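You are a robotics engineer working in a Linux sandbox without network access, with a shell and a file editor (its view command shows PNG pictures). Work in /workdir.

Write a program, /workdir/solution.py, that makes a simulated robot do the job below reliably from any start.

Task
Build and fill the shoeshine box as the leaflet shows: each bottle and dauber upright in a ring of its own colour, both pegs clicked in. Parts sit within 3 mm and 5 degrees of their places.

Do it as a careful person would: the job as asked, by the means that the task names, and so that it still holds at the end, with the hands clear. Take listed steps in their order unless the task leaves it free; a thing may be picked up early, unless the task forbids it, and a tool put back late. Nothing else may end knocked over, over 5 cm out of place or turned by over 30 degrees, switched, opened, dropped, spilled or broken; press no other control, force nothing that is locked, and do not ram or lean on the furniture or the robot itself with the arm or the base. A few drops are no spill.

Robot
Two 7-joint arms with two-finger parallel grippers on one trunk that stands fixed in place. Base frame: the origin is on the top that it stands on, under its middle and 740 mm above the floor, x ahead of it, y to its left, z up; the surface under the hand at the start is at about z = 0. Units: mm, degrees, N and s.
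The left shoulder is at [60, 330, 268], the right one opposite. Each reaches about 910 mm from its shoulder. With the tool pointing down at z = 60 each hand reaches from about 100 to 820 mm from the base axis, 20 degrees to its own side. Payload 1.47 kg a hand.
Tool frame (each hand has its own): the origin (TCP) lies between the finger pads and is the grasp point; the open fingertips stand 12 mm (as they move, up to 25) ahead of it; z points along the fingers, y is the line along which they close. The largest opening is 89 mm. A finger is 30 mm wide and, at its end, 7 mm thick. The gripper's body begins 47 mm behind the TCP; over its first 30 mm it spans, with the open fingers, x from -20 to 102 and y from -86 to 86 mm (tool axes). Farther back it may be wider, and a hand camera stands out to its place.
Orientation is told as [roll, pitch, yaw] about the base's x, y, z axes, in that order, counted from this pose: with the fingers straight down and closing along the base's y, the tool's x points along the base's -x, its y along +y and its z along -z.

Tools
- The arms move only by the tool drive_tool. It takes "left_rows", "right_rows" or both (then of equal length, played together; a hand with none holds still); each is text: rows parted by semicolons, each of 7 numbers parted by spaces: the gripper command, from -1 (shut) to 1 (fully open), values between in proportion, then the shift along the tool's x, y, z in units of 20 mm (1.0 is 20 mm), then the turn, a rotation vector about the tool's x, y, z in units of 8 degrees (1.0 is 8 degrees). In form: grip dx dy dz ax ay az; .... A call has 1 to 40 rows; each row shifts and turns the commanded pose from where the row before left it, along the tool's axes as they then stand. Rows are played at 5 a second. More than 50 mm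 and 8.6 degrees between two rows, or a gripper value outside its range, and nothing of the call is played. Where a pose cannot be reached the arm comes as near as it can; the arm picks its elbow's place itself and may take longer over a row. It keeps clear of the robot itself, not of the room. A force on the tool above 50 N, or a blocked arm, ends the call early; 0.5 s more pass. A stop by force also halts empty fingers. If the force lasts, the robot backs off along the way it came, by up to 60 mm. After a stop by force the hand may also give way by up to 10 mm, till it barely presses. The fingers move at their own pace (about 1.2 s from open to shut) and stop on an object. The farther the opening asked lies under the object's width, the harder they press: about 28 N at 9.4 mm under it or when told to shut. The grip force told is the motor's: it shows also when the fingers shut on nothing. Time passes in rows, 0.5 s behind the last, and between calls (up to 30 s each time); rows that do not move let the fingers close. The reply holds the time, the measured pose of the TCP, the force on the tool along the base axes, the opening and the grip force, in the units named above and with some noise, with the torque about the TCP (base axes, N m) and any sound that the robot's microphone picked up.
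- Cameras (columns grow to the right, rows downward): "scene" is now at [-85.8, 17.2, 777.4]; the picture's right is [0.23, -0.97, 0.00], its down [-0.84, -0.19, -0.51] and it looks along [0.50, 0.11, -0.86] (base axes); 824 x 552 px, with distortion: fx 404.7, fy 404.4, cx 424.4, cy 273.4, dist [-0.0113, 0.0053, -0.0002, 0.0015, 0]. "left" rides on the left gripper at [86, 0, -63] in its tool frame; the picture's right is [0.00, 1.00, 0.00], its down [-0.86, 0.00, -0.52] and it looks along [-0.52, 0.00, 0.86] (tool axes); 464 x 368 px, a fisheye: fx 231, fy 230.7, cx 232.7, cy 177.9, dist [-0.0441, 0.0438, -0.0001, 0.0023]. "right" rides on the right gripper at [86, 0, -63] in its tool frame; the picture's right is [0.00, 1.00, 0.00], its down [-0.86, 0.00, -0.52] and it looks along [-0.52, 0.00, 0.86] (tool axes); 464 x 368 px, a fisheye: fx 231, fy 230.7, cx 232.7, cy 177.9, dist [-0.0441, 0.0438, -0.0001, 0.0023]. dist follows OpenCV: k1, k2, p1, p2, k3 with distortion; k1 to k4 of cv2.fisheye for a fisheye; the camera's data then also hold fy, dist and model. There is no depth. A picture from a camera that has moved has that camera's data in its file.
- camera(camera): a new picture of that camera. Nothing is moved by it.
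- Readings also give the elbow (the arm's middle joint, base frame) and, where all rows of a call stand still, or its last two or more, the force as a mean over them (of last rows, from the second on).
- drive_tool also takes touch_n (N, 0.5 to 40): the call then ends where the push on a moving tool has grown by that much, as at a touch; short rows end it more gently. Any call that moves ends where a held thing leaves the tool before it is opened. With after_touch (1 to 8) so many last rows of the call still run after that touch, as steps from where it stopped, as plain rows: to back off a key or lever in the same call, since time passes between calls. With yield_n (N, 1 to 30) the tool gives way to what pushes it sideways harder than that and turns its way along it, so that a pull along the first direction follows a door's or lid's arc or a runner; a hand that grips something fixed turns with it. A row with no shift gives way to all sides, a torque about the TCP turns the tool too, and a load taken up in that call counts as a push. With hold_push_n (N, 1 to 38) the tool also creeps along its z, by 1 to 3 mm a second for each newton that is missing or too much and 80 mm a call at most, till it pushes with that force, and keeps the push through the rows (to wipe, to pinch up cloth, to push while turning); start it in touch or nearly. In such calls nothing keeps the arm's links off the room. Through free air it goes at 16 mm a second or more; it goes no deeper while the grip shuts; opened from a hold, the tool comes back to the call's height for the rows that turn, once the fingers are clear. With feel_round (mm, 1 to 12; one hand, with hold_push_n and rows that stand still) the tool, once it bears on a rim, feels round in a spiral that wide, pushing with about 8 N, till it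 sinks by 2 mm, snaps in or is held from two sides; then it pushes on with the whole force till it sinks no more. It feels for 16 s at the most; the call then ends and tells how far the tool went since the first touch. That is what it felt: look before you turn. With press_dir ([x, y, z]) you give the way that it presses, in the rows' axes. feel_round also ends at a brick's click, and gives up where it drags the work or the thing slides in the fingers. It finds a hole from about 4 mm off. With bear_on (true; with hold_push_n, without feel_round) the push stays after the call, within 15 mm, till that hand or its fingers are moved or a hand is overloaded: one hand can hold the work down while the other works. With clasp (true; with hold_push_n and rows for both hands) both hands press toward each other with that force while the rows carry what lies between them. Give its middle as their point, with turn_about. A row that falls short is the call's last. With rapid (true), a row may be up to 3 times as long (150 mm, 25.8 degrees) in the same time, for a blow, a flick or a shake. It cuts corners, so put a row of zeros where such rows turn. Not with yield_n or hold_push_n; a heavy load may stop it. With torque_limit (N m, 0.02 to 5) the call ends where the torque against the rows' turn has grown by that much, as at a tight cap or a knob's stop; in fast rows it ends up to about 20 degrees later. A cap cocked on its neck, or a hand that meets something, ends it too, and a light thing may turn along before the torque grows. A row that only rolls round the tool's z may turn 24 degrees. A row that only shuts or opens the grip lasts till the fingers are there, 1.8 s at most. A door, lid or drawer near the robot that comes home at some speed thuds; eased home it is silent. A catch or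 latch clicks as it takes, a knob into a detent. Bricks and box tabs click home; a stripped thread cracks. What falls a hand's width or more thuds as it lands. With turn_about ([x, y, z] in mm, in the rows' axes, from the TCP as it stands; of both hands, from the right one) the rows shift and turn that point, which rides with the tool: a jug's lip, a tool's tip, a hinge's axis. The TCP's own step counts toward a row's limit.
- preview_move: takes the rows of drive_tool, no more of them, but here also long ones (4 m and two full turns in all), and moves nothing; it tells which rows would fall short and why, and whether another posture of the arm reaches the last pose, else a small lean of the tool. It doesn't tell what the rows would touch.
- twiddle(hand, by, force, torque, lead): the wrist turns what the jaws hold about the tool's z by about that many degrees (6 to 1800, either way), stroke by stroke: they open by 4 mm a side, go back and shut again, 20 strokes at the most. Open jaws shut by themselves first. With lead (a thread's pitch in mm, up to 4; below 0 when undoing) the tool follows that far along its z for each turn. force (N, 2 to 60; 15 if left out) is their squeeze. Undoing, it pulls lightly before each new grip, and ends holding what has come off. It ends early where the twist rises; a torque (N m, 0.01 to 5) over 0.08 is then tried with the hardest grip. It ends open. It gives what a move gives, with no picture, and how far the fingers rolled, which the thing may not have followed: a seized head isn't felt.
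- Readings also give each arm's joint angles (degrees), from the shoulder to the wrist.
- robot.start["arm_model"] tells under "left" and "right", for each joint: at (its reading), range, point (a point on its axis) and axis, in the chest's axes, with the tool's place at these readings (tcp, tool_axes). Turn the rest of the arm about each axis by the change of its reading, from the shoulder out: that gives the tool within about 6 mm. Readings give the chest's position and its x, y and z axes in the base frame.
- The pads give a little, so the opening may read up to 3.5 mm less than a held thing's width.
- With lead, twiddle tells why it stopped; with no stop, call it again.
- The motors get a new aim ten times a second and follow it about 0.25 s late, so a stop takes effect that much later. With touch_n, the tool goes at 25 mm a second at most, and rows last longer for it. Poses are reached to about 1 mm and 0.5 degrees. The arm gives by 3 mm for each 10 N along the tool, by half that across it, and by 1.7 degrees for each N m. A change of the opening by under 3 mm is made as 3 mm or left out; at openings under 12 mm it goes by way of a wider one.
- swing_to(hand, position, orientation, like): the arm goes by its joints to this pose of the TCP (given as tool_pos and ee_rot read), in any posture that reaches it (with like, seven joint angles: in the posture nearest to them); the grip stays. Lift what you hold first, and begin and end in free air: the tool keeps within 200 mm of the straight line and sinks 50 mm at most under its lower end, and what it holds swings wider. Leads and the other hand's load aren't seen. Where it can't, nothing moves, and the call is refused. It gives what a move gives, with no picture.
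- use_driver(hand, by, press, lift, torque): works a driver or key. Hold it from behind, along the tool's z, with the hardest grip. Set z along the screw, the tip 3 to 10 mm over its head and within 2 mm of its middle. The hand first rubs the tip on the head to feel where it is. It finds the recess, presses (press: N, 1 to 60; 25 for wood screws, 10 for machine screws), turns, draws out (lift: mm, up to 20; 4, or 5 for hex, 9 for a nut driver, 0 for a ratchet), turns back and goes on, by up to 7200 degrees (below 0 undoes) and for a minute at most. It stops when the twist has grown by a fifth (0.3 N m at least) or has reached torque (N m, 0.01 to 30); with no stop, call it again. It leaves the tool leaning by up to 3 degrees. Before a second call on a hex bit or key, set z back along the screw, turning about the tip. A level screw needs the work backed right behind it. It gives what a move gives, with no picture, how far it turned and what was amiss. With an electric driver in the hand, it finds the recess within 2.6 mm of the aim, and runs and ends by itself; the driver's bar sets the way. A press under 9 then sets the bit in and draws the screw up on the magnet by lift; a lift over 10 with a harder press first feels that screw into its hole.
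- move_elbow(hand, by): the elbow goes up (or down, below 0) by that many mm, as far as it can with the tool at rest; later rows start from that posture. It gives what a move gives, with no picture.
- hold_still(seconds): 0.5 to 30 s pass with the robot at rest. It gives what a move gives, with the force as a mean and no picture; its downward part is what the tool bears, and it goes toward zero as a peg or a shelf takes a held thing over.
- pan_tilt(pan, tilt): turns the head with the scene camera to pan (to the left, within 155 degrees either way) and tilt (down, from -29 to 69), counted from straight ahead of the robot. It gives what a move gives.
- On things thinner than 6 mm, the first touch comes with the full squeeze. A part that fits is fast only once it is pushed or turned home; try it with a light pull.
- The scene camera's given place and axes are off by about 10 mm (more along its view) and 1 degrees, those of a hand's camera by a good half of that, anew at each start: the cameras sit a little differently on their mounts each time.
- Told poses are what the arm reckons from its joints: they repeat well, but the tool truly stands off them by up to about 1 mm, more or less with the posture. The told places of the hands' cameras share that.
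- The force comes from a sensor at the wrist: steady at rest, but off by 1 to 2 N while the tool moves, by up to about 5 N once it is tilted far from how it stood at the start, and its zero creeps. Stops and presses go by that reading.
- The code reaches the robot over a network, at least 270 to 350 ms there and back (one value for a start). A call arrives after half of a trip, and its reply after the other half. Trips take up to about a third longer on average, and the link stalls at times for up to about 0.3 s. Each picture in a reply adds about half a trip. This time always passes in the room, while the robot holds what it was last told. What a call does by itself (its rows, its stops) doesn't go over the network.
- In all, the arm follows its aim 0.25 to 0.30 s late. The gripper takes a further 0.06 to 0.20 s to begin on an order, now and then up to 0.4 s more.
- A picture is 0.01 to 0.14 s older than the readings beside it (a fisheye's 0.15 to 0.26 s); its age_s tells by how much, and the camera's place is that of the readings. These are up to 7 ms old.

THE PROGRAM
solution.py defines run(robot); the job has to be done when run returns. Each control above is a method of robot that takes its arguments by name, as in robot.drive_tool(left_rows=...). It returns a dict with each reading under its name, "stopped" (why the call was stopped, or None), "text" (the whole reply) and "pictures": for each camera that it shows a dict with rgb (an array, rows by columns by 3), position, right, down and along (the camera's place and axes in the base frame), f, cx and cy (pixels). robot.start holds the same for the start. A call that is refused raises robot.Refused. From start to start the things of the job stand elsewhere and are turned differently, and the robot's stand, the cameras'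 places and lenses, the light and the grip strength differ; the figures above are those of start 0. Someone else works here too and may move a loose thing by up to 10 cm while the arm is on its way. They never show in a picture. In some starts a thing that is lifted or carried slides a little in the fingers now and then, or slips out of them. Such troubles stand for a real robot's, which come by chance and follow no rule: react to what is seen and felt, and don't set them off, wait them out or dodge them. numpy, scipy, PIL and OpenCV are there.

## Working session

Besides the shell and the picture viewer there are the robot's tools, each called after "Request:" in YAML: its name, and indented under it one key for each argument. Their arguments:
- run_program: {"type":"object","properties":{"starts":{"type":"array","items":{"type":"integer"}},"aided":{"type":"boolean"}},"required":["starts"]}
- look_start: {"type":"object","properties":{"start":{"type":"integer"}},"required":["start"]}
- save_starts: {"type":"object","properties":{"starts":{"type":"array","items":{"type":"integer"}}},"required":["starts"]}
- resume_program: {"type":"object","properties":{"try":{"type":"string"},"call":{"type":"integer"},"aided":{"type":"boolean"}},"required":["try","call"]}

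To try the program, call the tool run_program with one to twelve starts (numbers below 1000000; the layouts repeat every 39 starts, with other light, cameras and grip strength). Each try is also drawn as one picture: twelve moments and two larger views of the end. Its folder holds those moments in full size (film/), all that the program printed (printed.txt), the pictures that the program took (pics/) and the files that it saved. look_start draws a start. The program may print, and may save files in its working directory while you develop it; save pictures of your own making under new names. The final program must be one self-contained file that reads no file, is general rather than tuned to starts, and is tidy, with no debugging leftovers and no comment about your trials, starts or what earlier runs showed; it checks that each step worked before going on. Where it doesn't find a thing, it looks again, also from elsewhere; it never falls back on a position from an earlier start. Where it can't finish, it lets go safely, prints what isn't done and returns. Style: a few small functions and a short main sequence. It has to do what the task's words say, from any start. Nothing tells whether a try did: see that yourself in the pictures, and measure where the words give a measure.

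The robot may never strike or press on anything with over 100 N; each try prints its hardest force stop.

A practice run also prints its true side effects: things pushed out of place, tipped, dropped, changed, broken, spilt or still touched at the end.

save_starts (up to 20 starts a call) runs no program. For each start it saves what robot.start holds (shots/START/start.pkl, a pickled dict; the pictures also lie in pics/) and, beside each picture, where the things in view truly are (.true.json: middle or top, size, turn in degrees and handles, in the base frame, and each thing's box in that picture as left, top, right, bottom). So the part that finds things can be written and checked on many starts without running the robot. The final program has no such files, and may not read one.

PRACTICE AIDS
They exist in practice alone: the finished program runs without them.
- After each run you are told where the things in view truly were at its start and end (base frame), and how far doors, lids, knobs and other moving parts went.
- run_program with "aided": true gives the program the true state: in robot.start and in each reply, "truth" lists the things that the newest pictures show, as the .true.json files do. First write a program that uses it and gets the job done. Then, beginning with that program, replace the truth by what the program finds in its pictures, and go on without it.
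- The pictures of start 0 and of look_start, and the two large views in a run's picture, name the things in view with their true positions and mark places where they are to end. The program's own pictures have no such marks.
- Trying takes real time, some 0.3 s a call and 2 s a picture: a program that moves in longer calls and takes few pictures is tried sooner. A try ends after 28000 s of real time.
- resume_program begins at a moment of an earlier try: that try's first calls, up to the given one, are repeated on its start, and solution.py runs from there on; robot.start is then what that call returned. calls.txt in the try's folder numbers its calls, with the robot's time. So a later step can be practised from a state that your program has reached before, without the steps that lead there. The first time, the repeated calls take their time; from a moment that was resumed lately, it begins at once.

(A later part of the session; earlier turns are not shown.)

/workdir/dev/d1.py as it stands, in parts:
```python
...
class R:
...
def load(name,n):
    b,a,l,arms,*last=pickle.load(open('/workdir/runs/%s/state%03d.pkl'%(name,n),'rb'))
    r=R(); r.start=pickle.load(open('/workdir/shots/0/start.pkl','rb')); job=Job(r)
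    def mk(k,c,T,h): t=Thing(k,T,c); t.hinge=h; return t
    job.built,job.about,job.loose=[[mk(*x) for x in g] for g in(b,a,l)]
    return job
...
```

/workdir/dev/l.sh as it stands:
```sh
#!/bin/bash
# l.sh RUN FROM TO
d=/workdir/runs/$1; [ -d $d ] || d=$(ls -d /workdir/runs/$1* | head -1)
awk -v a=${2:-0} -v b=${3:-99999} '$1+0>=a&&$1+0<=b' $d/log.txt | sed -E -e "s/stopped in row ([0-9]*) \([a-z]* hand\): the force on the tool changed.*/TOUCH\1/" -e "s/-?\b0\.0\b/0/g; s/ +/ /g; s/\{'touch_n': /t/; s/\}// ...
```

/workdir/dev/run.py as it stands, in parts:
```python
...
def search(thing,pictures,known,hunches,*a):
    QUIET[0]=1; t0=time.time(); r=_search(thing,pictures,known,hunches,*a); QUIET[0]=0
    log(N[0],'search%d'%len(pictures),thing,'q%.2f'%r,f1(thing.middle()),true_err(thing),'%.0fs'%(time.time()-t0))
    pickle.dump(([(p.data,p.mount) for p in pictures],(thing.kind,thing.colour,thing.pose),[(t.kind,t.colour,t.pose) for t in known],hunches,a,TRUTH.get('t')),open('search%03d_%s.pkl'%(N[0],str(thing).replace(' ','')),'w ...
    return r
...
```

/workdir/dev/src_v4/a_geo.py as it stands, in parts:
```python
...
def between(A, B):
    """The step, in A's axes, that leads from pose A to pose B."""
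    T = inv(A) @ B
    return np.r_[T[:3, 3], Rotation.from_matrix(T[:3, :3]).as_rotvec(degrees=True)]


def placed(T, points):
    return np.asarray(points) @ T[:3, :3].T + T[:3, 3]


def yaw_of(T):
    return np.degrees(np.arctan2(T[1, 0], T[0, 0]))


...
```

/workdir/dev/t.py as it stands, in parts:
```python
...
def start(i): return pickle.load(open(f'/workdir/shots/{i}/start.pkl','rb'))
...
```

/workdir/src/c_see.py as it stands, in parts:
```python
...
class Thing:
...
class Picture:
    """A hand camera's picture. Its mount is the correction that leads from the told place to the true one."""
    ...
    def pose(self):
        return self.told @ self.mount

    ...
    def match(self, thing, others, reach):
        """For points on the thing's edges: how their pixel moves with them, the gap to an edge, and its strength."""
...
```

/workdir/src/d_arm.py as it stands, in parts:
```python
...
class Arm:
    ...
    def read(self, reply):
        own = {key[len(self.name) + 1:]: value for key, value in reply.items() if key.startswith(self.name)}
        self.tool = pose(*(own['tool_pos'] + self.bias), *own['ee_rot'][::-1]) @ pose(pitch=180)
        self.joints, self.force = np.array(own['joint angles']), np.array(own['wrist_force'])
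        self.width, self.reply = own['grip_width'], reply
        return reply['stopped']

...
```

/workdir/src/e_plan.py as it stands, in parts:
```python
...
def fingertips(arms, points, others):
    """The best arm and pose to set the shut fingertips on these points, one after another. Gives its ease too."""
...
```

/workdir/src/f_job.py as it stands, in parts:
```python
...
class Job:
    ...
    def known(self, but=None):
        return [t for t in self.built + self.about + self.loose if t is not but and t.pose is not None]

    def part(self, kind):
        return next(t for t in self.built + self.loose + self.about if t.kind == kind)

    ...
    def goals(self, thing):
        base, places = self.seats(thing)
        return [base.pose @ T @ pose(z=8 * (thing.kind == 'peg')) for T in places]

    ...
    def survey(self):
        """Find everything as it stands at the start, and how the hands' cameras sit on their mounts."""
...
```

```bash
cd /workdir; W=170 dev/l.sh 035_start123 110 134;  W=170 dev/l.sh 035_start123 225 233; echo; W=170 dev/l.sh 035_start129 140 154; W=170 dev/l.sh 035_start129 231 254
```

```text
110 NEWPLACE top bar [401.0, -411.0, 19.0] [0, 38.0] -97.0 tools [289.2 709.4 359.6] [290.1 -436.0 124.9]
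 110 r t5 [291.1 -439.6 60.0] F [0.1 -0.1 0] M [0, 0.02, 0] w 24.4 
 110 lower 0.6
 111 fingers 0 -> 8.0 
111 put right board
 117 fit1 board [0 0.2 0 0 0 0.1] q0.84 err[-0.3 -2.2 2.1] 0
 117 fit1 frame [0 0.6 0.3 0 0 -0.2] q0.88 err[0.7 -1.2 0.3] -0.2
 117 fit1 frame [0 0.6 0.3 0 0 -0.2] q0.88 err[0.7 -1.2 0.3] -0.2
 118 r t5 [235.8 -119.8 209.4] F [0 -0.1 -0.5] M [0.01, 0, -0.01] w 8.0 
 119 fit1 board [0 0.1 0 0 0 0] q0.77 err[-1.0 -1.7 1.7] 0
 119 fit2 frame [0.2 0.1 0 0 0 0.1] q0.88 err[0.4 -1.3 0.3] -0.2
 119 fit2 frame [0.2 0.1 0 0 0 0.1] q0.88 err[0.4 -1.3 0.3] -0.2
 120 r t5 [236.6 -88.9 126.9] F [-0.4 -0.5 -0.9] M [0.04, 0, -0.02] w 8.0 
 121 r {'hold_push_n': 4 [236.8 -81.4 106.4] F [-0.4 -6.3 3.0] M [-0.22, 0.03, 0.01] w 8.0 
 123 r t4 [236.1 -88.4 90.8] F [0.1 1.3 -0.9] M [0.03, 0.08, 0.01] w 8.0 TOUCH8
 123 lower 27.8
 124 r {'hold_push_n': 4 [236.8 -88.9 72.2] F [0 0.7 -0.2] M [0.01, -0.01, -0.02] w 8.0 
 125 fit1 board [0 0 0 0.1 0 -0.1] q0.82 err[-0.9 -1.4 1.2] -0.1
 125 fit1 frame [-1.7 -1.2 -1.1 0 0 -0.2] q0.65 err[-0.1 -3.2 -0.8] -0.5
 125 fit1 frame [-1.6 -2.7 0.4 0 0 0.2] q0.78 err[-0.1 -1.7 0.7] -0.1
125 insert True [0.3 0.4 7.5 -0.6 0.2 0]
 126 fingers 16 -> 16.0 
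127 press board 
 128 fingers 0 -> 0 
 133 r t10 [238.1 -88.0 87.2] F [-0.6 0 0.6] M [0, 0, 0] w 0 TOUCH12
 133 lower 15.8
133 press FAILED it is not felt in its seat
133 put FAILED it is not felt in its seat
134 review
225 search3 board q1.68 [237.4 -85.0 39.7] err[1.4 3.0 1.7] -0.3 5s
225 press board 
 226 fingers 0 -> 0 
 232 r t10 [237.3 -89.1 87.3] F [0.3 -0.8 0.8] M [0.05, 0.07, 0] w 0 TOUCH13
 232 lower 17.0
232 press FAILED it is not felt in its seat
233 review

 140 r t5 [301.4 -9.9 126.5] F [0.5 0.1 -0.4] M [-0.06, 0.05, -0.01] w 8.0 
 141 r {'hold_push_n': 4 [294.2 -11.3 110.8] F [4.6 -0.2 2.0] M [-0.05, -0.16, 0.02] w 8.0 
 143 r t4 [301.2 -10.4 88.6] F [-0.2 0 -0.8] M [-0.05, 0.06, 0] w 8.0 TOUCH9
 143 lower 25.5
 144 r {'hold_push_n': 4 [301.4 -11.2 69.7] F [-0.2 0.4 -0.1] M [-0.06, 0.01, 0] w 8.0 
 145 fit1 board [0 0 0 0 0 0] q1.00 err[-1.0 -0.5 -1.1] 0.3
 145 fit1 frame [0.7 2.0 0 0 0 0.2] q0.69 err[-0.4 -0.5 0] 0.4
 145 fit1 frame [0.7 2.0 0 0 0 0.2] q0.69 err[-0.4 -0.5 0] 0.4
145 insert True [-1.0 -0.2 3.8 0.2 0.1 -0.1]
 146 fingers 16 -> 15.9 
147 press board 
 148 fingers 0 -> 0 
 153 r t10 [296.2 19.8 87.1] F [0.1 0.5 0.9] M [-0.06, 0.02, 0.01] w 0 TOUCH14
 153 lower 14.8
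153 press FAILED it is not felt in its seat
153 put FAILED it is not felt in its seat
154 review
231 search3 board q1.57 [295.9 15.3 37.7] err[-1.1 -0.7 -0.3] 0.2 12s
231 press board 
 232 fingers 0 -> 0 
 239 l t10 [296.8 16.8 86.8] F [-0.1 0.1 0.2] M [-0.02, -0.02, 0.03] w 0 TOUCH12
 239 lower 19.5
244 take right board [217.4 -217.6 47.9] twist-123 lean-45 w50
 250 fit1 board [0.6 -0.8 -0.2 0 0 0] q0.74 err[-2.0 -0.1 -0.3] tilt89/90
 251 r t5 [218.9 -217.5 53.3] F [0.7 0.1 0.2] M [0.04, 0.08, -0.04] w 65.6 
 251 lower 0.4
 252 fingers 0 -> 0 
 253 fingers 66 -> 66.0 
253 take FAILED the fingers missed it
254 review
```

```bash
cd /workdir; grep -h -A6 'press board' runs/03[45]*/log.txt | grep -E 'lower|press' | awk '{print $2,$3}' | tr '\n' ' ' | sed 's/press board/\n/g' | head -60
```

```text
 lower 21.0 
 lower 21.7 
 lower 20.3 
 lower 18.9 
 lower 21.3 
 lower 20.4 
 lower 20.4 
 lower 21.5 
 lower 19.2 
 lower 18.9 
 lower 20.8 
 lower 20.3 
 lower 21.5 
 lower 21.2 
 lower 21.8 
 lower 20.5 
 lower 20.1 
 lower 20.2 
 lower 19.7 
 lower 19.9 
 lower 19.5 
 lower 20.4 
 lower 15.8 press FAILED 
 lower 17.0 press FAILED 
 lower 16.0 press FAILED 
 lower 16.5 press FAILED 
 lower 16.5 press FAILED 
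 lower 19.9 
 lower 19.7 
 lower 14.8 press FAILED 
 lower 19.5 
 lower 19.6 
 lower 19.9 
 lower 19.9 
 lower 20.3 
 lower 21.0 
 lower 20.3 
```

```bash
cd /workdir; cat dev/d1.py; cat dev/lib.py; ls runs/035_start123/state*; cat > dev/t1.py <<'E'
exec(open('/workdir/dev/d1.py').read().split("if __name__")[0])
for name,n in (('035_start123',133),('035_start129',153)):
    job=load(name,n); b=job.last
    print(job.part('frame').pose[:3,3])
    for T in job.goals(b):
        e,arm,(R,)=fingertips(job.arms,[placed(T,[0,0,50])],job.known(b)); print(e,arm.name,R[:3,3].round(1),np.degrees(np.arcsin(-R[2,0])),yaw_of(R),yaw_of(T))
E
python3 dev/t1.py
```

```text
exec(open('/workdir/dev/lib.py').read())
class R:
    pass
def load(name,n):
    b,a,l,arms,*last=pickle.load(open('/workdir/runs/%s/state%03d.pkl'%(name,n),'rb'))
    r=R(); r.start=pickle.load(open('/workdir/shots/0/start.pkl','rb')); job=Job(r)
    def mk(k,c,T,h): t=Thing(k,T,c); t.hinge=h; return t
    job.built,job.about,job.loose=[[mk(*x) for x in g] for g in(b,a,l)]
    return job
if __name__=='__main__':
    job=load('033_start66',203); t=[t for t in job.loose if t.kind=='board'][0]; others=job.known(t)
    print(t.pose,[(str(o),o.middle().round()) for o in others if norm(o.middle()-t.middle())<220])
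    t0=time.time(); arm,route=plan_drag(job.arms,t,others); print(time.time()-t0,arm.name,route[0],route[-1])
    print(plan(job.arms,t,list(side_grips('board')),job.lying_spots(t),others))
import pickle,glob,time,sys,os
for _f in sorted(glob.glob('/workdir/src/*.py')): exec(compile(open(_f).read(),_f,'exec'))
np.set_printoptions(precision=2,suppress=True,linewidth=170)
def save(name,rgb): cv2.imwrite('/workdir/v/'+name+'.png',np.ascontiguousarray(rgb[...,::-1]))
def grid(ims,n):
    h=max(i.shape[0] for i in ims); w=max(i.shape[1] for i in ims)
    ims=[np.pad(i if i.ndim==3 else np.dstack([i]*3),((0,h-i.shape[0]+2),(0,w-i.shape[1]+2),(0,0))) for i in ims]
    while len(ims)%n: ims.append(np.zeros_like(ims[0]))
    return np.vstack([np.hstack(ims[k:k+n]) for k in range(0,len(ims),n)])
KIND={'shoeshine frame':'frame','side board':'board','cream bottle':'bottle','cream dauber':'dauber','hole plate':'plate','top bar':'bar','footrest':'rest','lock peg':'peg'}
def from_truth(ts):
    return [Thing(KIND[t['name']],pose(*t['centre'][:2],t['foot_top_z'][0],t['yaw'])) for t in ts if t['name'] in KIND]
def layout(i):
    sys.path.insert(0,'/workdir'); import truth; return from_truth(truth.things(i%39))
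def overlay(p,things,others=(),s=2,mask=True):
    im=cv2.resize((255*(p.rgb/255.)**.8).astype(np.uint8),None,fx=s,fy=s,interpolation=cv2.INTER_CUBIC)
    if mask:
        c,_=cv2.findContours(cv2.resize(p.open,None,fx=s,fy=s,interpolation=0),cv2.RETR_LIST,cv2.CHAIN_APPROX_NONE); cv2.drawContours(im,c,-1,(255,255,0),1)
    for t in things:
        X,g,gap,st=p.match(t,{*things,*others},2)
        for u,a,b in zip(p.project(X),gap,st):
            cv2.circle(im,tuple(((u+.5)*s-.5).round().astype(int)),1,(0,255,0) if b>.2 and abs(a)<1 else (255,0,255),-1)
    return im[::-1,::-1]
def layout(i):
    import json; ts=[]
    for c in('scene','left','right'):
        for t in json.load(open(f'/workdir/shots/{i%39}/pics/000_{c}.true.json'))['things']:
            if not any(o['centre']==t['centre'] for o in ts): ts.append(t)
    T=from_truth(ts)
    for k in('bottle','dauber'):
        for t,c in zip([t for t in T if t.kind==k],('black','brown','red','blue')): t.colour=c
    return T
SURVEYS=sorted(glob.glob('/workdir/runs/01[01]_start*/survey.pkl'))
def num(f): return int(f.split('start')[1].split('/')[0])
runs/035_start123/state037.pkl
runs/035_start123/state045.pkl
runs/035_start123/state102.pkl
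runs/035_start123/state111.pkl
runs/035_start123/state133.pkl
runs/035_start123/state225.pkl
runs/035_start123/state232.pkl
runs/035_start123/state305.pkl
runs/035_start123/state313.pkl
runs/035_start123/state386.pkl
runs/035_start123/state394.pkl
runs/035_start123/state467.pkl
runs/035_start123/state475.pkl
[ 231.87 -157.65    0.7 ]Traceback (most recent call last):
  File "/workdir/dev/t1.py", line 5, in <module>
    for T in job.goals(b):
             ~~~~~~~~~^^^
  File "/workdir/src/f_job.py", line 73, in goals
    base, places = self.seats(thing)
                   ~~~~~~~~~~^^^^^^^
  File "/workdir/src/f_job.py", line 61, in seats
    base = self.part('plate' if thing.kind in RING_Y else 'bar' if thing.kind in ('peg', 'rest') else 'frame')
                                ^^^^^^^^^^
AttributeError: 'NoneType' object has no attribute 'kind'
```

```bash
cd /workdir; cat > dev/d1.py <<'E'
exec(open('/workdir/dev/lib.py').read())
class R:
    pass
def load(name,n):
    b,a,l,arms,*last=pickle.load(open('/workdir/runs/%s/state%03d.pkl'%(name,n),'rb'))
    r=R(); r.start=pickle.load(open('/workdir/shots/0/start.pkl','rb')); job=Job(r)
    def mk(k,c,T,h): t=Thing(k,T,c); t.hinge=h; return t
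    job.built,job.about,job.loose=[[mk(*x) for x in g] for g in(b,a,l)]
    for arm,d in zip(job.arms,arms): vars(arm).update(d)
    if last and last[0] is not None: job.last=job.loose[last[0]]
    return job
E
cat > dev/t1.py <<'E'
exec(open('/workdir/dev/d1.py').read())
for name,n in (('035_start123',133),('035_start129',153)):
    job=load(name,n); b=job.last
    print(job.part('frame').pose[:3,3])
    for T in job.goals(b):
        e,arm,(R,)=fingertips(job.arms,[placed(T,[0,0,50])],job.known(b)); print(e,arm.name,R[:3,3].round(1),np.degrees(np.arcsin(-R[2,0])),yaw_of(R),yaw_of(T), T[:3,3])
E
python3 dev/t1.py; ls runs/035_start123/pics | head -50; grep -n "^13[0-3] " runs/035_start123/calls.txt | cut -c1-300
```

```text
[ 231.87 -157.65    0.7 ]
2.6394880416991207 right [ 228.2 -225.6   87.7] -0.0 180.0 176.93830948398073 [ 228.24 -225.56   12.7 ]
2.691286671839934 right [235.5 -89.7  87.7] -0.0 180.0 -3.0616905160192998 [235.51 -89.75  12.7 ]
000_left.json
000_left.png
000_right.json
000_right.png
000_scene.json
000_scene.png
015_left.json
015_left.png
017_left.json
017_left.png
020_left.json
020_left.png
022_left.json
022_left.png
025_left.json
025_left.png
027_left.json
027_left.png
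032_right.json
032_right.png
035_right.json
035_right.png
037_right.json
037_right.png
040_right.json
040_right.png
042_right.json
042_right.png
045_right.json
045_right.png
054_right.json
054_right.png
073_left.json
073_left.png
075_left.json
075_left.png
078_left.json
078_left.png
080_left.json
080_left.png
083_left.json
083_left.png
085_left.json
085_left.png
090_right.json
090_right.png
092_right.json
092_right.png
095_right.json
095_right.png
130:130 262.8 s preview_move
131:131 263.8 s drive_tool
132:132 265.6 s drive_tool
133:133 268.9 s drive_toolTraceback (most recent call last):
  File "/workdir/dev/t1.py", line 3, in <module>
    job=load(name,n); b=job.last
  File "<string>", line 6, in load
TypeError: 'numpy.ndarray' object is not callable
```

```bash
cd /workdir; cat > dev/t1.py <<'E'
import pickle,glob,re,numpy as np
np.set_printoptions(precision=1,suppress=True)
for d in sorted(glob.glob('/workdir/runs/03[45]*')):
    L=open(d+'/log.txt').read().split('\n')
    m=[l for l in L if l.startswith('mounts')]
    print(d[-12:],m[0][7:])
    for i,l in enumerate(L):
        if re.match(r'\d+ press (board|peg)',l):
            for j in range(i+1,i+6):
                if 'lower' in L[j]:
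                    n=int(L[j].split()[0]); side=L[j-1].split()[1]
                    fs=[f for f in sorted(glob.glob(d+'/state*.pkl')) if int(f[-7:-4])>=n][:1]
                    if not fs: break
                    b,a,lo,arms,*_=pickle.load(open(fs[0],'rb'))
                    z=float(re.search(r'\} \[\S+ \S+ (\S+)\]',L[j-1]).group(1))
                    print('   ',l.split()[2],side,'read z',z,L[j].split()[-1],'bias',arms[side=='r']['bias'],'frame z %.1f'%b[0][2][2,3])
                    break
E
python3 dev/t1.py | head -90
```

```text
034_start101 [-6.3 -0.6 -5.6 1.0 -0.0 0.3] [-4.4 4.3 -1.0 -0.1 0.0 -0.1]
    board r read z 88.0 21.0 bias [ 1.1 -0.7  0.7] frame z 0.7
    board r read z 88.0 21.7 bias [ 0.8 -1.   1. ] frame z 0.3
034_start104 [1.5 -3.0 4.2 -0.1 -0.1 -0.2] [0.7 2.8 -4.0 -0.0 0.2 0.0]
    board r read z 87.1 20.3 bias [-1.2 -0.5  0.5] frame z 0.3
    board l read z 87.5 18.9 bias [-0.2 -0.7 -0.5] frame z 1.1
    peg r read z 187.5 20.1 bias [-1.5 -0.3  0.5] frame z -0.6
    peg r read z 187.3 20.1 bias [-1.4 -0.3  0.6] frame z -0.6
034_start110 [-2.5 -0.6 0.9 0.1 0.4 -0.4] [4.3 5.1 3.5 0.3 -0.2 0.3]
    board r read z 87.1 21.3 bias [0.2 1.1 0.6] frame z -0.6
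    board r read z 87.6 20.4 bias [0.3 0.9 0.6] frame z 0.8
    peg r read z 187.5 20.4 bias [0.2 1.1 0.6] frame z -0.8
    peg r read z 187.7 19.8 bias [-0.   1.1  0.5] frame z -0.2
/034_start79 [0.3 -0.2 1.5 0.1 0.1 0.3] [2.6 -1.1 8.6 -0.1 0.3 0.5]
    board r read z 87.3 20.4 bias [-1.2 -0.1  0.5] frame z 0.5
    board r read z 87.2 21.5 bias [-1.1  0.2  0.9] frame z -0.4
    peg r read z 187.3 19.4 bias [-1.4 -0.4  0.7] frame z 0.1
    peg r read z 187.3 19.0 bias [-1.2 -0.1  0.5] frame z 0.3
/034_start82 [1.2 -0.9 3.3 0.4 -0.3 0.1] [-5.7 -0.2 -2.6 0.4 -0.3 -0.1]
    board r read z 87.4 19.2 bias [0.4 0.8 0.5] frame z 1.7
    board r read z 87.4 18.9 bias [0.3 1.  0.5] frame z 1.9
    peg r read z 187.6 19.2 bias [0.3 0.8 0.3] frame z 0.2
    peg r read z 196.7 28.5 bias [0.5 0.9 0.4] frame z 0.1
/034_start84 [2.7 2.9 6.4 0.7 0.4 -0.2] [-0.8 4.9 2.5 -0.3 0.5 -0.6]
    board r read z 88.0 20.8 bias [-1.1 -0.5  0.6] frame z 0.8
    board r read z 88.1 20.3 bias [-1.3 -0.4  0.3] frame z 1.2
    peg r read z 188.3 19.7 bias [-1.   0.1  0.5] frame z 0.6
    peg r read z 188.3 20.3 bias [-0.9 -0.2  0.7] frame z 0.2
/034_start87 [10.1 4.3 5.8 -0.1 -0.1 -0.3] [6.0 4.8 -0.1 -0.3 -0.1 -0.4]
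    board r read z 87.4 21.5 bias [ 0.1 -1.3  0.6] frame z -0.5
    board r read z 87.6 21.2 bias [-0.1 -1.3  0.3] frame z -0.3
    peg r read z 187.6 19.9 bias [ 0.1 -1.5  0.6] frame z -0.2
    peg r read z 187.8 21.1 bias [-0.1 -1.1  0.7] frame z -1.1
/034_start91 [-2.8 2.6 -1.8 0.2 0.2 0.2] [1.7 2.5 11.0 -0.3 0.8 0.1]
    board r read z 87.1 21.8 bias [ 0.4 -1.1  0.5] frame z -1.2
    board r read z 86.9 20.5 bias [ 0.6 -1.   0.7] frame z 0.1
    peg r read z 187.2 19.5 bias [ 0.7 -0.7  0.6] frame z -0.2
    peg r read z 196.6 28.3 bias [ 0.5 -0.9  0.4] frame z 0.2
/034_start94 [4.4 3.4 10.8 0.4 0.1 0.5] [3.7 -0.9 -14.1 -0.3 -0.1 0.3]
    board r read z 87.7 20.1 bias [-1.3  1.1  0.5] frame z 1.1
    board r read z 87.5 20.2 bias [-1.1  1.3  0.3] frame z 0.6
    peg r read z 187.6 20.4 bias [-0.9  1.1  0.6] frame z -0.8
    peg r read z 197.0 29.6 bias [-0.7  1.2  0.7] frame z -0.4
/034_start97 [1.5 4.6 -0.8 0.7 -0.1 0.7] [-2.7 -2.0 -0.6 0.0 0.0 0.8]
    board r read z 87.2 19.7 bias [ 0.9 -0.8  0.6] frame z 1.1
    board r read z 87.3 19.9 bias [ 0.8 -1.   0.3] frame z 0.7
    peg r read z 187.3 19.4 bias [ 1.2 -1.   0.7] frame z 0.0
    peg r read z 187.3 18.9 bias [ 0.8 -0.8  0.6] frame z 0.5
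035_start120 [3.4 -4.1 4.3 -0.2 -0.4 0.7] [0.3 5.6 -3.0 -0.3 -0.1 -0.3]
    board r read z 87.1 19.5 bias [-0.6  1.1  0.3] frame z 1.0
    board r read z 87.2 20.4 bias [-0.6  1.1  0.7] frame z 0.5
    peg r read z 187.5 19.2 bias [-0.7  1.1  0.3] frame z 0.1
    peg r read z 187.4 18.9 bias [-0.6  1.   0.1] frame z 0.1
035_start123 [1.5 -0.1 4.2 -0.1 0.0 0.0] [4.9 -0.7 -18.5 0.2 0.2 -0.2]
    board r read z 87.2 15.8 bias [-1.8 -1.1 -3.7] frame z 0.7
    board r read z 87.3 17.0 bias [-0.9  1.  -3.3] frame z 0.0
    board r read z 87.1 16.0 bias [ 3.1  0.3 -4. ] frame z 0.1
    board r read z 87.2 16.5 bias [ 2.9  0.3 -3.7] frame z 0.1
    board r read z 87.3 16.5 bias [ 3.2 -0.2 -3.6] frame z 0.2
035_start126 [1.3 -2.1 -1.4 0.3 -0.5 0.4] [3.6 -0.1 -14.6 0.4 0.0 -0.6]
    board r read z 87.5 19.9 bias [-1.1  1.   0.6] frame z 1.1
    board r read z 87.5 19.7 bias [-0.8  1.2  0.2] frame z 1.0
    peg r read z 197.4 28.6 bias [-1.   1.1  0.3] frame z 0.6
    peg r read z 187.4 19.7 bias [-1.4  1.1  0.5] frame z -0.3
035_start129 [2.2 5.8 -0.2 -0.2 0.4 0.2] [-2.3 2.0 -19.6 -0.0 0.1 0.1]
    board r read z 87.1 14.8 bias [-0.8 -2.5 -5.2] frame z 0.0
    board l read z 86.8 19.5 bias [-0.5 -0.3 -0.6] frame z -0.3
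035_start132 [3.5 8.4 -8.3 -0.2 -0.3 0.3] [-0.5 0.1 -2.5 0.2 0.0 -0.6]
    board r read z 87.2 19.6 bias [-0.9 -0.5  0.5] frame z 1.0
    board r read z 87.2 19.9 bias [-1.  -0.2  0.7] frame z 0.9
    peg r read z 187.5 19.6 bias [-1.2 -0.1  0.6] frame z -0.0
    peg r read z 187.3 19.1 bias [-1.2 -0.3  0.3] frame z -0.1
035_start135 [-1.5 5.5 -2.9 -0.0 -0.3 0.3] [-3.8 0.3 -14.3 0.4 -0.5 -0.5]
035_start140 [-2.3 -3.8 -4.5 0.3 -0.4 -0.5] [0.0 0.7 4.5 0.0 -0.3 -0.1]
    board r read z 86.8 19.9 bias [0.4 1.  0.5] frame z 0.4
    board r read z 87.1 20.3 bias [0.2 1.2 0.5] frame z 0.4
    peg r read z 187.1 19.6 bias [0.  0.9 0.3] frame z -0.7
    peg l read z 188.2 19.9 bias [-0.1  0.5 -0.6] frame z -0.8
035_start143 [3.2 2.6 -12.0 -0.5 -0.1 -0.2] [-4.0 -5.0 -0.9 0.4 -0.1 -0.6]
    board r read z 87.4 21.0 bias [ 0.4 -1.3  0.5] frame z -0.1
    board r read z 87.1 20.3 bias [ 0.2 -0.8  0.5] frame z 0.3
    peg r read z 187.3 19.3 bias [ 0.1 -1.3  0.5] frame z 0.0
035_start146 [2.3 2.0 -6.9 0.1 -0.3 0.1] [-3.4 -3.8 -0.1 0.1 0.5 -0.3]
035_start152 [-0.2 3.1 -2.3 -0.3 0.4 0.1] [1.3 4.6 13.5 0.3 -0.5 0.2]
```

```bash
cd /workdir; cat runs/035_start123/pics/000_right.json; echo; cat runs/035_start120/pics/000_right.json; echo; head -c 1500 runs/035_start123/printed.txt; ls shots
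```

```text
{"position": [329.8, -427.4, 351.2], "right": [-0.0004, 1.0, 0.0011], "down": [0.8557, -0.0002, 0.5174], "along": [0.5174, 0.0012, -0.8557], "f": 231.0, "cx": 232.7, "cy": 177.9, "fy": 230.7, "dist": [-0.0441, 0.0438, -0.0001, 0.0023], "model": "fisheye", "age_s": 0.234}
{"position": [348.6, -447.6, 380.9], "right": [0.0007, 1.0, 0.0006], "down": [0.8553, -0.001, 0.5182], "along": [0.5182, 0.0002, -0.8553], "f": 231.0, "cx": 232.7, "cy": 177.9, "fy": 230.7, "dist": [-0.0441, 0.0438, -0.0001, 0.0023], "model": "fisheye", "age_s": 0.243}
board: dropped on purpose
board: it is not felt in its seat
board: it is not felt in its seat
board: it is not felt in its seat
board: it is not felt in its seat
board: it is not felt in its seat
not done: plate, rest, bar, board, board, black bottle, brown bottle, red bottle, blue bottle, black dauber, brown dauber, red dauber, blue dauber, peg, peg
0
1
10
11
12
13
14
15
16
17
18
19
2
20
21
22
23
24
25
26
27
28
29
3
30
31
32
33
34
35
36
37
38
4
5
6
7
8
9
```

Request:
save_starts:
  starts: [123,129,120,126,135,143]

```text
shots/123: start.pkl, pics/000_scene.true.json, pics/000_right.true.json, pics/000_left.true.json
shots/129: start.pkl, pics/000_scene.true.json, pics/000_right.true.json, pics/000_left.true.json
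shots/120: start.pkl, pics/000_scene.true.json, pics/000_right.true.json, pics/000_left.true.json
shots/126: start.pkl, pics/000_scene.true.json, pics/000_right.true.json, pics/000_left.true.json
shots/135: start.pkl, pics/000_scene.true.json, pics/000_right.true.json, pics/000_left.true.json
shots/143: start.pkl, pics/000_scene.true.json, pics/000_right.true.json, pics/000_left.true.json
```

```bash
cd /workdir; cat > dev/t1.py <<'E'
exec(open('/workdir/dev/lib.py').read())
class R: pass
for i in [0,1,2,3,120,123,126,129,135,143]:
    r=R(); r.start=pickle.load(open(f'/workdir/shots/{i}/start.pkl','rb'))
    out=[]
    for a in (Arm(r,'left',1),Arm(r,'right',-1)):
        p=Picture(r.start['pictures'][a.name],np.eye(4))
        out.append(between(CAMERA,inv(a.tool)@p.told))
    print(i,*out, r.start['chest position'])
E
python3 dev/t1.py; python3 - <<'E'
import pickle
s=pickle.load(open('/workdir/shots/123/start.pkl','rb')); print(s['text'][:3000]); print(s.keys())
E
```

```text
0 [ 0.6  -0.27 -0.04 -0.01 -0.04  0.01] [ 0.55  1.64  0.12  0.05 -0.02 -0.02] [-0.1, 0.0, 268.0]
1 [-0.56  0.3   0.59  0.18  0.   -0.08] [-1.6   0.01 -0.69  0.13  0.   -0.08] [-0.0, -0.1, 268.0]
2 [-0.2   0.38  0.82 -0.02  0.06 -0.07] [-0.9   0.81 -0.09 -0.    0.03 -0.01] [-0.2, -0.2, 268.0]
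3 [-0.15 -0.61  0.33 -0.07 -0.03 -0.02] [ 0.72 -0.34 -0.73 -0.09 -0.07 -0.05] [0.0, 0.1, 268.1]
120 [-0.05 -0.61  0.33 -0.04 -0.03  0.04] [ 1.2  -0.11 -0.88 -0.04  0.01  0.05] [0.0, -0.1, 268.0]
123 [-0.    0.3   0.76  0.07  0.1   0.09] [-1.1   0.97  4.68  0.01  0.07  0.01] [0.2, -0.1, 268.0]
126 [-0.35 -0.68  0.06  0.05 -0.05 -0.02] [ 1.   -0.43 -0.73  0.06 -0.05 -0.  ] [0.0, -0.2, 267.7]
129 [-0.35 -0.76  0.18 -0.05  0.03  0.05] [ 0.15 -0.8   4.89 -0.08  0.06  0.03] [-0.0, 0.2, 268.0]
135 [-0.51 -0.25  0.32  0.04  0.01  0.01] [ 0.   -0.73 -1.02  0.01  0.    0.06] [0.0, -0.0, 268.0]
143 [-0.15  0.23  0.49  0.03 -0.02 -0.01] [-0.85  0.51 -0.16  0.01 -0.01  0.01] [-0.2, 0.0, 268.0]
t: 0.0
left_tool_pos: [490.5, -10.4, 321.2]
left_ee_rot: [0.0, 0.0, 0.0]
left_wrist_force: [0.0, 0.0, 0.0]
left_moment: [0.0, 0.0, 0.0]
left_grip_width: 88.8
left_grip_force: 0.1
left_joint angles: [24.8, 14.7, 16.2, 83.8, -4.1, 82.1, -139.0]
left_elbow: [165.9, 264.9, 538.8]
right_tool_pos: [412.8, -426.3, 291.7]
right_ee_rot: [0.0, 0.0, 0.0]
right_wrist_force: [0.0, 0.0, 0.0]
right_moment: [0.0, 0.0, 0.0]
right_grip_width: 88.8
right_grip_force: 0.0
right_joint angles: [-61.5, -29.0, 37.5, 127.5, 17.6, 76.8, 148.3]
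right_elbow: [37.9, -222.0, 545.0]
chest position: [0.2, -0.1, 268.0]
chest axes: [[1.0, 0.0, 0.0], [0.0, 1.0, 0.0], [0.0, 0.0, 1.0]]
head pan, tilt: [-6.4, 62.6]
dict_keys(['stopped', 'text', 't', 'left_tool_pos', 'left_ee_rot', 'left_wrist_force', 'left_moment', 'left_grip_width', 'left_grip_force', 'left_joint angles', 'left_elbow', 'right_tool_pos', 'right_ee_rot', 'right_wrist_force', 'right_moment', 'right_grip_width', 'right_grip_force', 'right_joint angles', 'right_elbow', 'chest position', 'chest axes', 'head pan, tilt', 'pictures', 'arm_model'])
```

```bash
cd /workdir; grep -n "camera(" -B3 -A6 dev/mv.py dev/*.py | grep -v '^dev/run' | head -70; python3 - <<'E'
import pickle,glob
f=sorted(glob.glob('/workdir/runs/011_start*/survey.pkl'))[0]
m,L=pickle.load(open(f,'rb')); print(L[1][0],L[1][1].keys(),L[1][2].keys())
E
```

```text
dev/mv.py-60-        print('swing',np.round(q),round(e,2),s.q)
dev/mv.py-61-    def fingers(s,w):
dev/mv.py-62-        s.grip=float(np.clip(w/44.5-1,-1,1)); return s.play([(s.cp,s.cR)])
dev/mv.py:63:    def look(s): return s.r.camera(camera=s.n)['pictures'][s.n]
dev/mv.py-64-    def view(s,X,d,R):
dev/mv.py-65-        s.go(np.array(X)-R@ALONG*d-R@CAM,R,rest=3); 
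dev/mv.py-66-        print('view',np.round(s.p-s.cp,1),np.round(rpy(s.R@s.cR.T@DOWN),1),np.round(s.q))
dev/mv.py-67-        return s.look()
dev/mv.py-68-def aim(az,pitch=0):
dev/mv.py-69-    "tool with the camera on the side az, leaning by pitch toward the camera's side"
--
dev/mv.py-60-        print('swing',np.round(q),round(e,2),s.q)
dev/mv.py-61-    def fingers(s,w):
dev/mv.py-62-        s.grip=float(np.clip(w/44.5-1,-1,1)); return s.play([(s.cp,s.cR)])
dev/mv.py:63:    def look(s): return s.r.camera(camera=s.n)['pictures'][s.n]
dev/mv.py-64-    def view(s,X,d,R):
dev/mv.py-65-        s.go(np.array(X)-R@ALONG*d-R@CAM,R,rest=3); 
dev/mv.py-66-        print('view',np.round(s.p-s.cp,1),np.round(rpy(s.R@s.cR.T@DOWN),1),np.round(s.q))
dev/mv.py-67-        return s.look()
dev/mv.py-68-def aim(az,pitch=0):
dev/mv.py-69-    "tool with the camera on the side az, leaning by pitch toward the camera's side"
--
dev/survey0.py-25-        except robot.Refused as x: print('REFUSED',h,v,x); return
dev/survey0.py-26-        if abs(q-last[0][h+'_joint angles']).max()>3 or last[0]['stopped']: print(h,v,q.round(),last[0][h+'_joint angles'],last[0]['stopped'])
dev/survey0.py-27-    def look(c):
dev/survey0.py:28:        r=robot.camera(camera=c); log.append((c,r['pictures'][c],{k:v for k,v in last[0].items() if k not in('pictures','arm_model','text')},r.get('truth')))
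dev/survey0.py-29-    swing('left',1,VIEWS[-1]); swing('right',-1,VIEWS[-1])
dev/survey0.py-30-    last[0]=robot.pan_tilt(pan=0,tilt=62); look('scene')
dev/survey0.py-31-    for h,s in(('left',1),('right',-1)):
dev/survey0.py-32-        for v in VIEWS: swing(h,s,v); look(h)
dev/survey0.py-33-    pickle.dump((robot.start['arm_model'],log),open('survey.pkl','wb'))
dev/survey0.py-34-    print('t',last[0]['t'])
left dict_keys(['position', 'right', 'down', 'along', 'f', 'cx', 'cy', 'fy', 'dist', 'model', 'age_s', 'rgb']) dict_keys(['stopped', 't', 'left_tool_pos', 'left_ee_rot', 'left_wrist_force', 'left_moment', 'left_grip_width', 'left_grip_force', 'left_joint angles', 'left_elbow', 'right_tool_pos', 'right_ee_rot', 'right_wrist_force', 'right_moment', 'right_grip_width', 'right_grip_force', 'right_joint angles', 'right_elbow', 'chest position', 'chest axes', 'head pan, tilt', 'truth'])
```

```bash
cd /workdir; cat > dev/t1.py <<'E'
import pickle,glob,re,numpy as np
np.set_printoptions(precision=1,suppress=True)
P=[]
for d in sorted(glob.glob('/workdir/runs/03[34]*')):
    L=open(d+'/log.txt').read().split('\n'); E={'left':[],'right':[]}; side=None
    for l in L:
        m=re.match(r'\d+ take (left|right)',l)
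        if m: side=m.group(1)
        m=re.search(r'fit\d (?:\w+ )?(bottle|dauber|peg|plate|bar|frame) .*err\[(\S+) (\S+) (\S+)\]',l)
        if m and side:
            e=np.array(m.groups()[1:],float)
            if abs(e).max()<4: E[side].append(e)
    b,a,lo,arms,*_=pickle.load(open(sorted(glob.glob(d+'/state*.pkl'))[-1],'rb'))
    for k,s in enumerate(('left','right')):
        if len(E[s])>5: P.append(np.r_[k,np.median(E[s],0),arms[k]['bias']]); print(d[-12:],s[0],len(E[s]),np.median(E[s],0),arms[k]['bias'])
P=np.array(P); print('cam ref rms',np.sqrt((P[:,1:3]**2).mean()),'reading ref rms',np.sqrt(((P[:,1:3]-P[:,4:6])**2).mean()))
E
python3 dev/t1.py
```

```text
/033_start39 l 73 [-1.   0.9 -0.1] [-0.8  0.1 -0.6]
/033_start39 r 29 [-0.9  0.7 -0.1] [-0.5  1.4  0.7]
/033_start41 l 87 [-1.  -0.6  0.6] [-0.1 -0.3 -0.4]
/033_start41 r 30 [-1.6 -0.6 -0.3] [-0.8 -0.4  0.4]
/033_start50 l 91 [-1.8  0.6  0.2] [-0.2  0.5 -0.5]
/033_start50 r 36 [-0.2  0.9 -0.3] [0.  1.2 0.8]
/033_start54 l 25 [-1.5  1.7  0.5] [-0.1  0.9 -0.6]
/033_start54 r 14 [2.3 0.5 0.3] [0.8 0.6 0.7]
/033_start59 l 23 [ 0.3 -0.4  0.4] [ 0.3 -0.5 -0.7]
/033_start59 r 110 [-1.4  0.5  0.5] [-1.3  0.3  0.8]
/033_start60 l 62 [ 0.  -0.9  0.6] [ 0.2 -0.6 -0.7]
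/033_start60 r 42 [-1.1 -1.6 -0.3] [-1.3 -0.9  0.5]
/033_start61 l 45 [-0.2 -0.8  0.4] [ 0.4 -0.2 -0.1]
/033_start61 r 59 [-0.4 -2.   0.6] [-0.7 -1.5  0.5]
/033_start71 l 37 [-1.6 -1.3  0.9] [-0.1 -0.3 -0.2]
/033_start71 r 61 [0.2 0.5 1.1] [-0.4  1.1  0.6]
/033_start73 l 55 [-0.8  0.7  0. ] [ 0.6  0.4 -0.6]
/033_start73 r 66 [ 0.8 -1.1  0.3] [ 1.1 -1.   0.5]
034_start101 l 104 [-0.3  0.6  0.2] [ 0.2  0.5 -0.3]
034_start101 r 14 [ 1.6 -0.1  0.5] [ 0.7 -0.6  0.6]
034_start104 l 97 [-0.5 -1.   0.5] [-0.3 -0.5 -0.6]
034_start104 r 33 [-1.  -0.6 -0.3] [-1.2 -0.3  0.7]
034_start110 l 39 [-1.1  0.   0.3] [-0.2  0.2 -0.3]
034_start110 r 71 [-0.8  0.3 -0.1] [0.1 1.2 0.4]
/034_start79 l 84 [-0.1 -1.3  0.8] [-0.  -1.4 -0.2]
/034_start79 r 29 [-2.1 -0.8 -0.1] [-1.2 -0.3  0.6]
/034_start82 l 75 [-0.3 -0.2  0.7] [-0.5  0.3 -0.3]
/034_start82 r 30 [-0.9  1.2  0.4] [0.3 0.8 0.7]
/034_start84 l 44 [-0.4  0.8 -0.7] [-0.2 -0.6 -0.6]
/034_start84 r 74 [ 0.4 -1.5  0.8] [-0.8 -0.3  0.5]
/034_start87 l 72 [-0.4 -0.1  0. ] [ 0.3 -0.3 -0.7]
/034_start87 r 58 [-0.2 -1.1  0.1] [-0.  -1.2  0.3]
/034_start91 l 70 [ 0.2 -0.1 -0.1] [ 0.7  0.1 -0.6]
/034_start91 r 31 [ 0.7 -1.4 -0.3] [ 0.6 -1.1  0.7]
/034_start94 l 68 [-1.2 -0.1  0.6] [-0.5  0.3 -0.2]
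/034_start94 r 44 [0.2 2.8 0.1] [-0.8  1.2  0.6]
/034_start97 l 17 [ 0.1 -0.5  0.1] [ 0.8 -0.  -0.5]
/034_start97 r 119 [ 0.5 -1.6  0.6] [ 0.7 -1.3  0.6]
cam ref rms 1.0129100858937399 reading ref rms 0.6887827466447718
```

```bash
cd /workdir; W=170 dev/l.sh 035_start146 218 248 | head -50; grep -h 'left the tool' -B6 runs/0{2[5-9],3[0-4]}*/log.txt | grep -E ' put | set_down|hand_over|left the tool' | cut -c1-110 | grep -B1 'left the tool' | grep -E 'put|set_down|hand' | awk '{print $2,$NF}' | sort | uniq -c
```

```text
218 search3 board q2.14 [221.1 -280.1 24.6] err[-0.9 -0.1 0.6] tilt89/90 12s
218 take right board [220.1 -354.4 49.1] twist-83 lean-45 w50
 222 right hand would fall short: row 9 (row 9: the arm would meet the robot's body; short by 9.0 mm and 0 degrees; no clear posture reaches the last pose from here; it d
222 take FAILED out of reach
222 take right board [219.9 -386.4 49.1] twist-72 lean-45 w50
 224 right hand would fall short: row 9 (row 9: the arm would meet the robot's body; short by 11.0 mm and 0 degrees; no clear posture reaches the last pose from here; it 
224 take FAILED out of reach
224 take right board [219.8 -397.7 49.2] twist114 lean-45 w50
 229 fit1 board [-1.1 -0.6 -0.7 0 0 -0.2] q0.86 err[-1.9 -0.7 -0.1] tilt89/90
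 230 r t5 [220.0 -397.6 47.9] F [0.2 -0.5 0.4] M [0, 0.04, 0.02] w 65.6 
 230 lower 0.1
 231 fingers 0 -> 50.0 
231 hand_over right board
234 NEWPLACE shoeshine frame [249.0, 111.0, 75.0] [0, 150.0] -85.0 tools [290.8 709.3 360.2] [326.9 -444.1 305.0]
237 NEWPLACE shoeshine frame [291.0, 135.0, 75.0] [0, 150.0] -66.0 tools [290.8 709.3 360.2] [331.8 -202.9 301.4]
 238 fit1 board [-0.1 -0.6 0.1 0.1 0 0.2] q0.58 err[26.7 -7.6 5.0] tilt0/176
238 take left board [573.4 -62.6 202.5] twist108 lean15 w8
 244 fit1 board [4.9 -1.8 -0.1 0 0 3.2] q0.43 err[31.6 -9.4 4.9] tilt0/176
 245 l t5 [577.4 -63.7 225.5] F [-1.3 1.2 1.0] M [-0.14, -0.11, 0.06] w 24.4 TOUCH6
 245 lower 22.5
245 take FAILED the hand does not get down to it
246 hand_over FAILED the hand does not get down to it
247 set_down right board
248 swing_to REFUSED it found no way there; nothing moved
248 set_down FAILED out of reach
248 set_down right board
248 set_down FAILED there is no room to set it down
248 set_down right board
248 set_down FAILED there is no room to set it down
248 set_down right board
248 set_down FAILED there is no room to set it down
248 set_down right board
248 set_down FAILED there is no room to set it down
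248 set_down right board
248 set_down FAILED there is no room to set it down
248 set_down right board
248 set_down FAILED there is no room to set it down
248 set_down right board
248 set_down FAILED there is no room to set it down
248 set_down right board
248 set_down FAILED there is no room to set it down
248 set_down right board
248 set_down FAILED there is no room to set it down
248 set_down right board
248 set_down FAILED there is no room to set it down
248 set_down right board
248 set_down FAILED there is no room to set it down
248 set_down right board
248 set_down FAILED there is no room to set it down
248 set_down right board
      1 l 'orientati
      3 l 'orientation
      1 l 'orientation'
      1 l h
      3 l hand):
      1 l the
      1 put meas
      9 put measu
      5 put one
      1 r hand):
      1 r t
      1 r thing
      1 take mea
```

View /workdir/runs/035_start146/film.png

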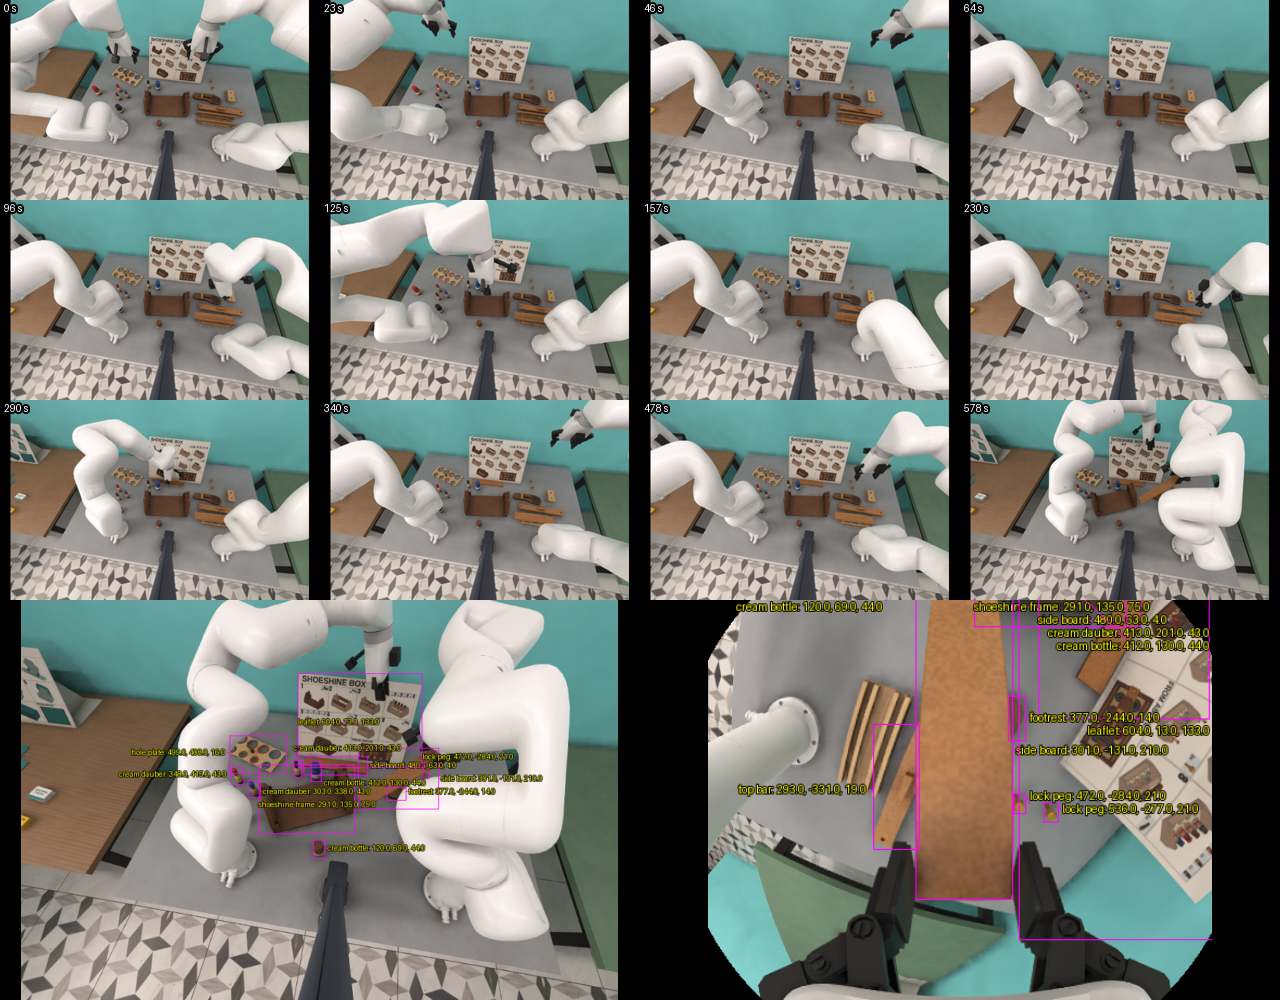

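```bash
cd /workdir; for d in runs/0{2[5-9],3[0-4]}*; do [ -f $d/log.txt ] && awk -v d=$(basename $d) '/^[0-9]+ take /&&!/FAILED/{k=$4; if($5!~/^\[/)k=$5} /held thing left|slipped out/{ if($1+0>last+3) {printf "\n%s %s %s:",d,$1,k; w=2}; last=$1+0 } /^[0-9]+ search[1-9] /&&w>0{printf " %s",substr($0,index($0,$3),75); w=0}' $d/log.txt; done | cut -c1-150; echo; ls runs | grep -E '^0(2[5-9]|3[0-4])' | wc -l
```

```text
025_start1 816 dauber:
025_start12 902 peg:
029_start12 146 bottle: red bottle q0.71 [189.4 414.7 18.1]  err[-0.6 -0.3 0.1] tilt91/90 4s
029_start12 209 bottle: black bottle q0.71 [348.8 309.2 18.0]  err[-1.2 0.2 0.0] tilt91/90 4s
031_start16 104 :
033_start50 250 dauber: blue dauber q0.53 [240.9 561.1 13.3]  err[-1.1 -0.9 1.3] tilt90/90 4s
033_start54 150 bottle: black bottle q0.45 [290.6 145.9 45.4]  err[-0.4 0.9 1.4] tilt1/0 4s
033_start54 210 bottle: black bottle q0.43 [290.7 148.3 45.1]  err[-0.3 1.3 1.1] tilt1/0 5s
033_start54 318 bottle: black bottle q0.33 [-187.1 -320.1 86.7]  err[-544.1 -18.1 29.7] tilt90/0 3s
033_start59 278 dauber: red dauber q0.64 [390.2 15.2 12.4]  err[0.2 0.2 0.4] tilt90/90 5s
033_start59 371 dauber: red dauber q0.73 [282.2 -48.1 13.4]  err[-0.8 0.9 1.4] tilt90/90 4s
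033_start60 169 bottle: brown bottle q0.81 [311.9 250.7 18.4]  err[0.9 -0.3 0.4] tilt91/90 7s
033_start66 45 board: board q0.89 [205.0 -332.3 14.9]  err[-0.0 1.7 0.9] tilt63/116 6s
033_start73 207 bottle: black bottle q0.50 [62.2 185.1 45.7]  err[-0.8 0.1 1.7] tilt2/0 5s
034_start79 419 rest: rest q2.20 [519.8 -338.9 15.0]  err[-1.2 -0.9 1.0] 0.0 4s
034_start87 314 dauber: black dauber q0.99 [179.7 79.0 12.0]  err[0.7 -0.0 0.0] tilt90/90 3s
034_start87 381 dauber: black dauber q0.95 [179.5 79.3 12.1]  err[0.5 0.3 0.1] tilt90/90 3s

36
```

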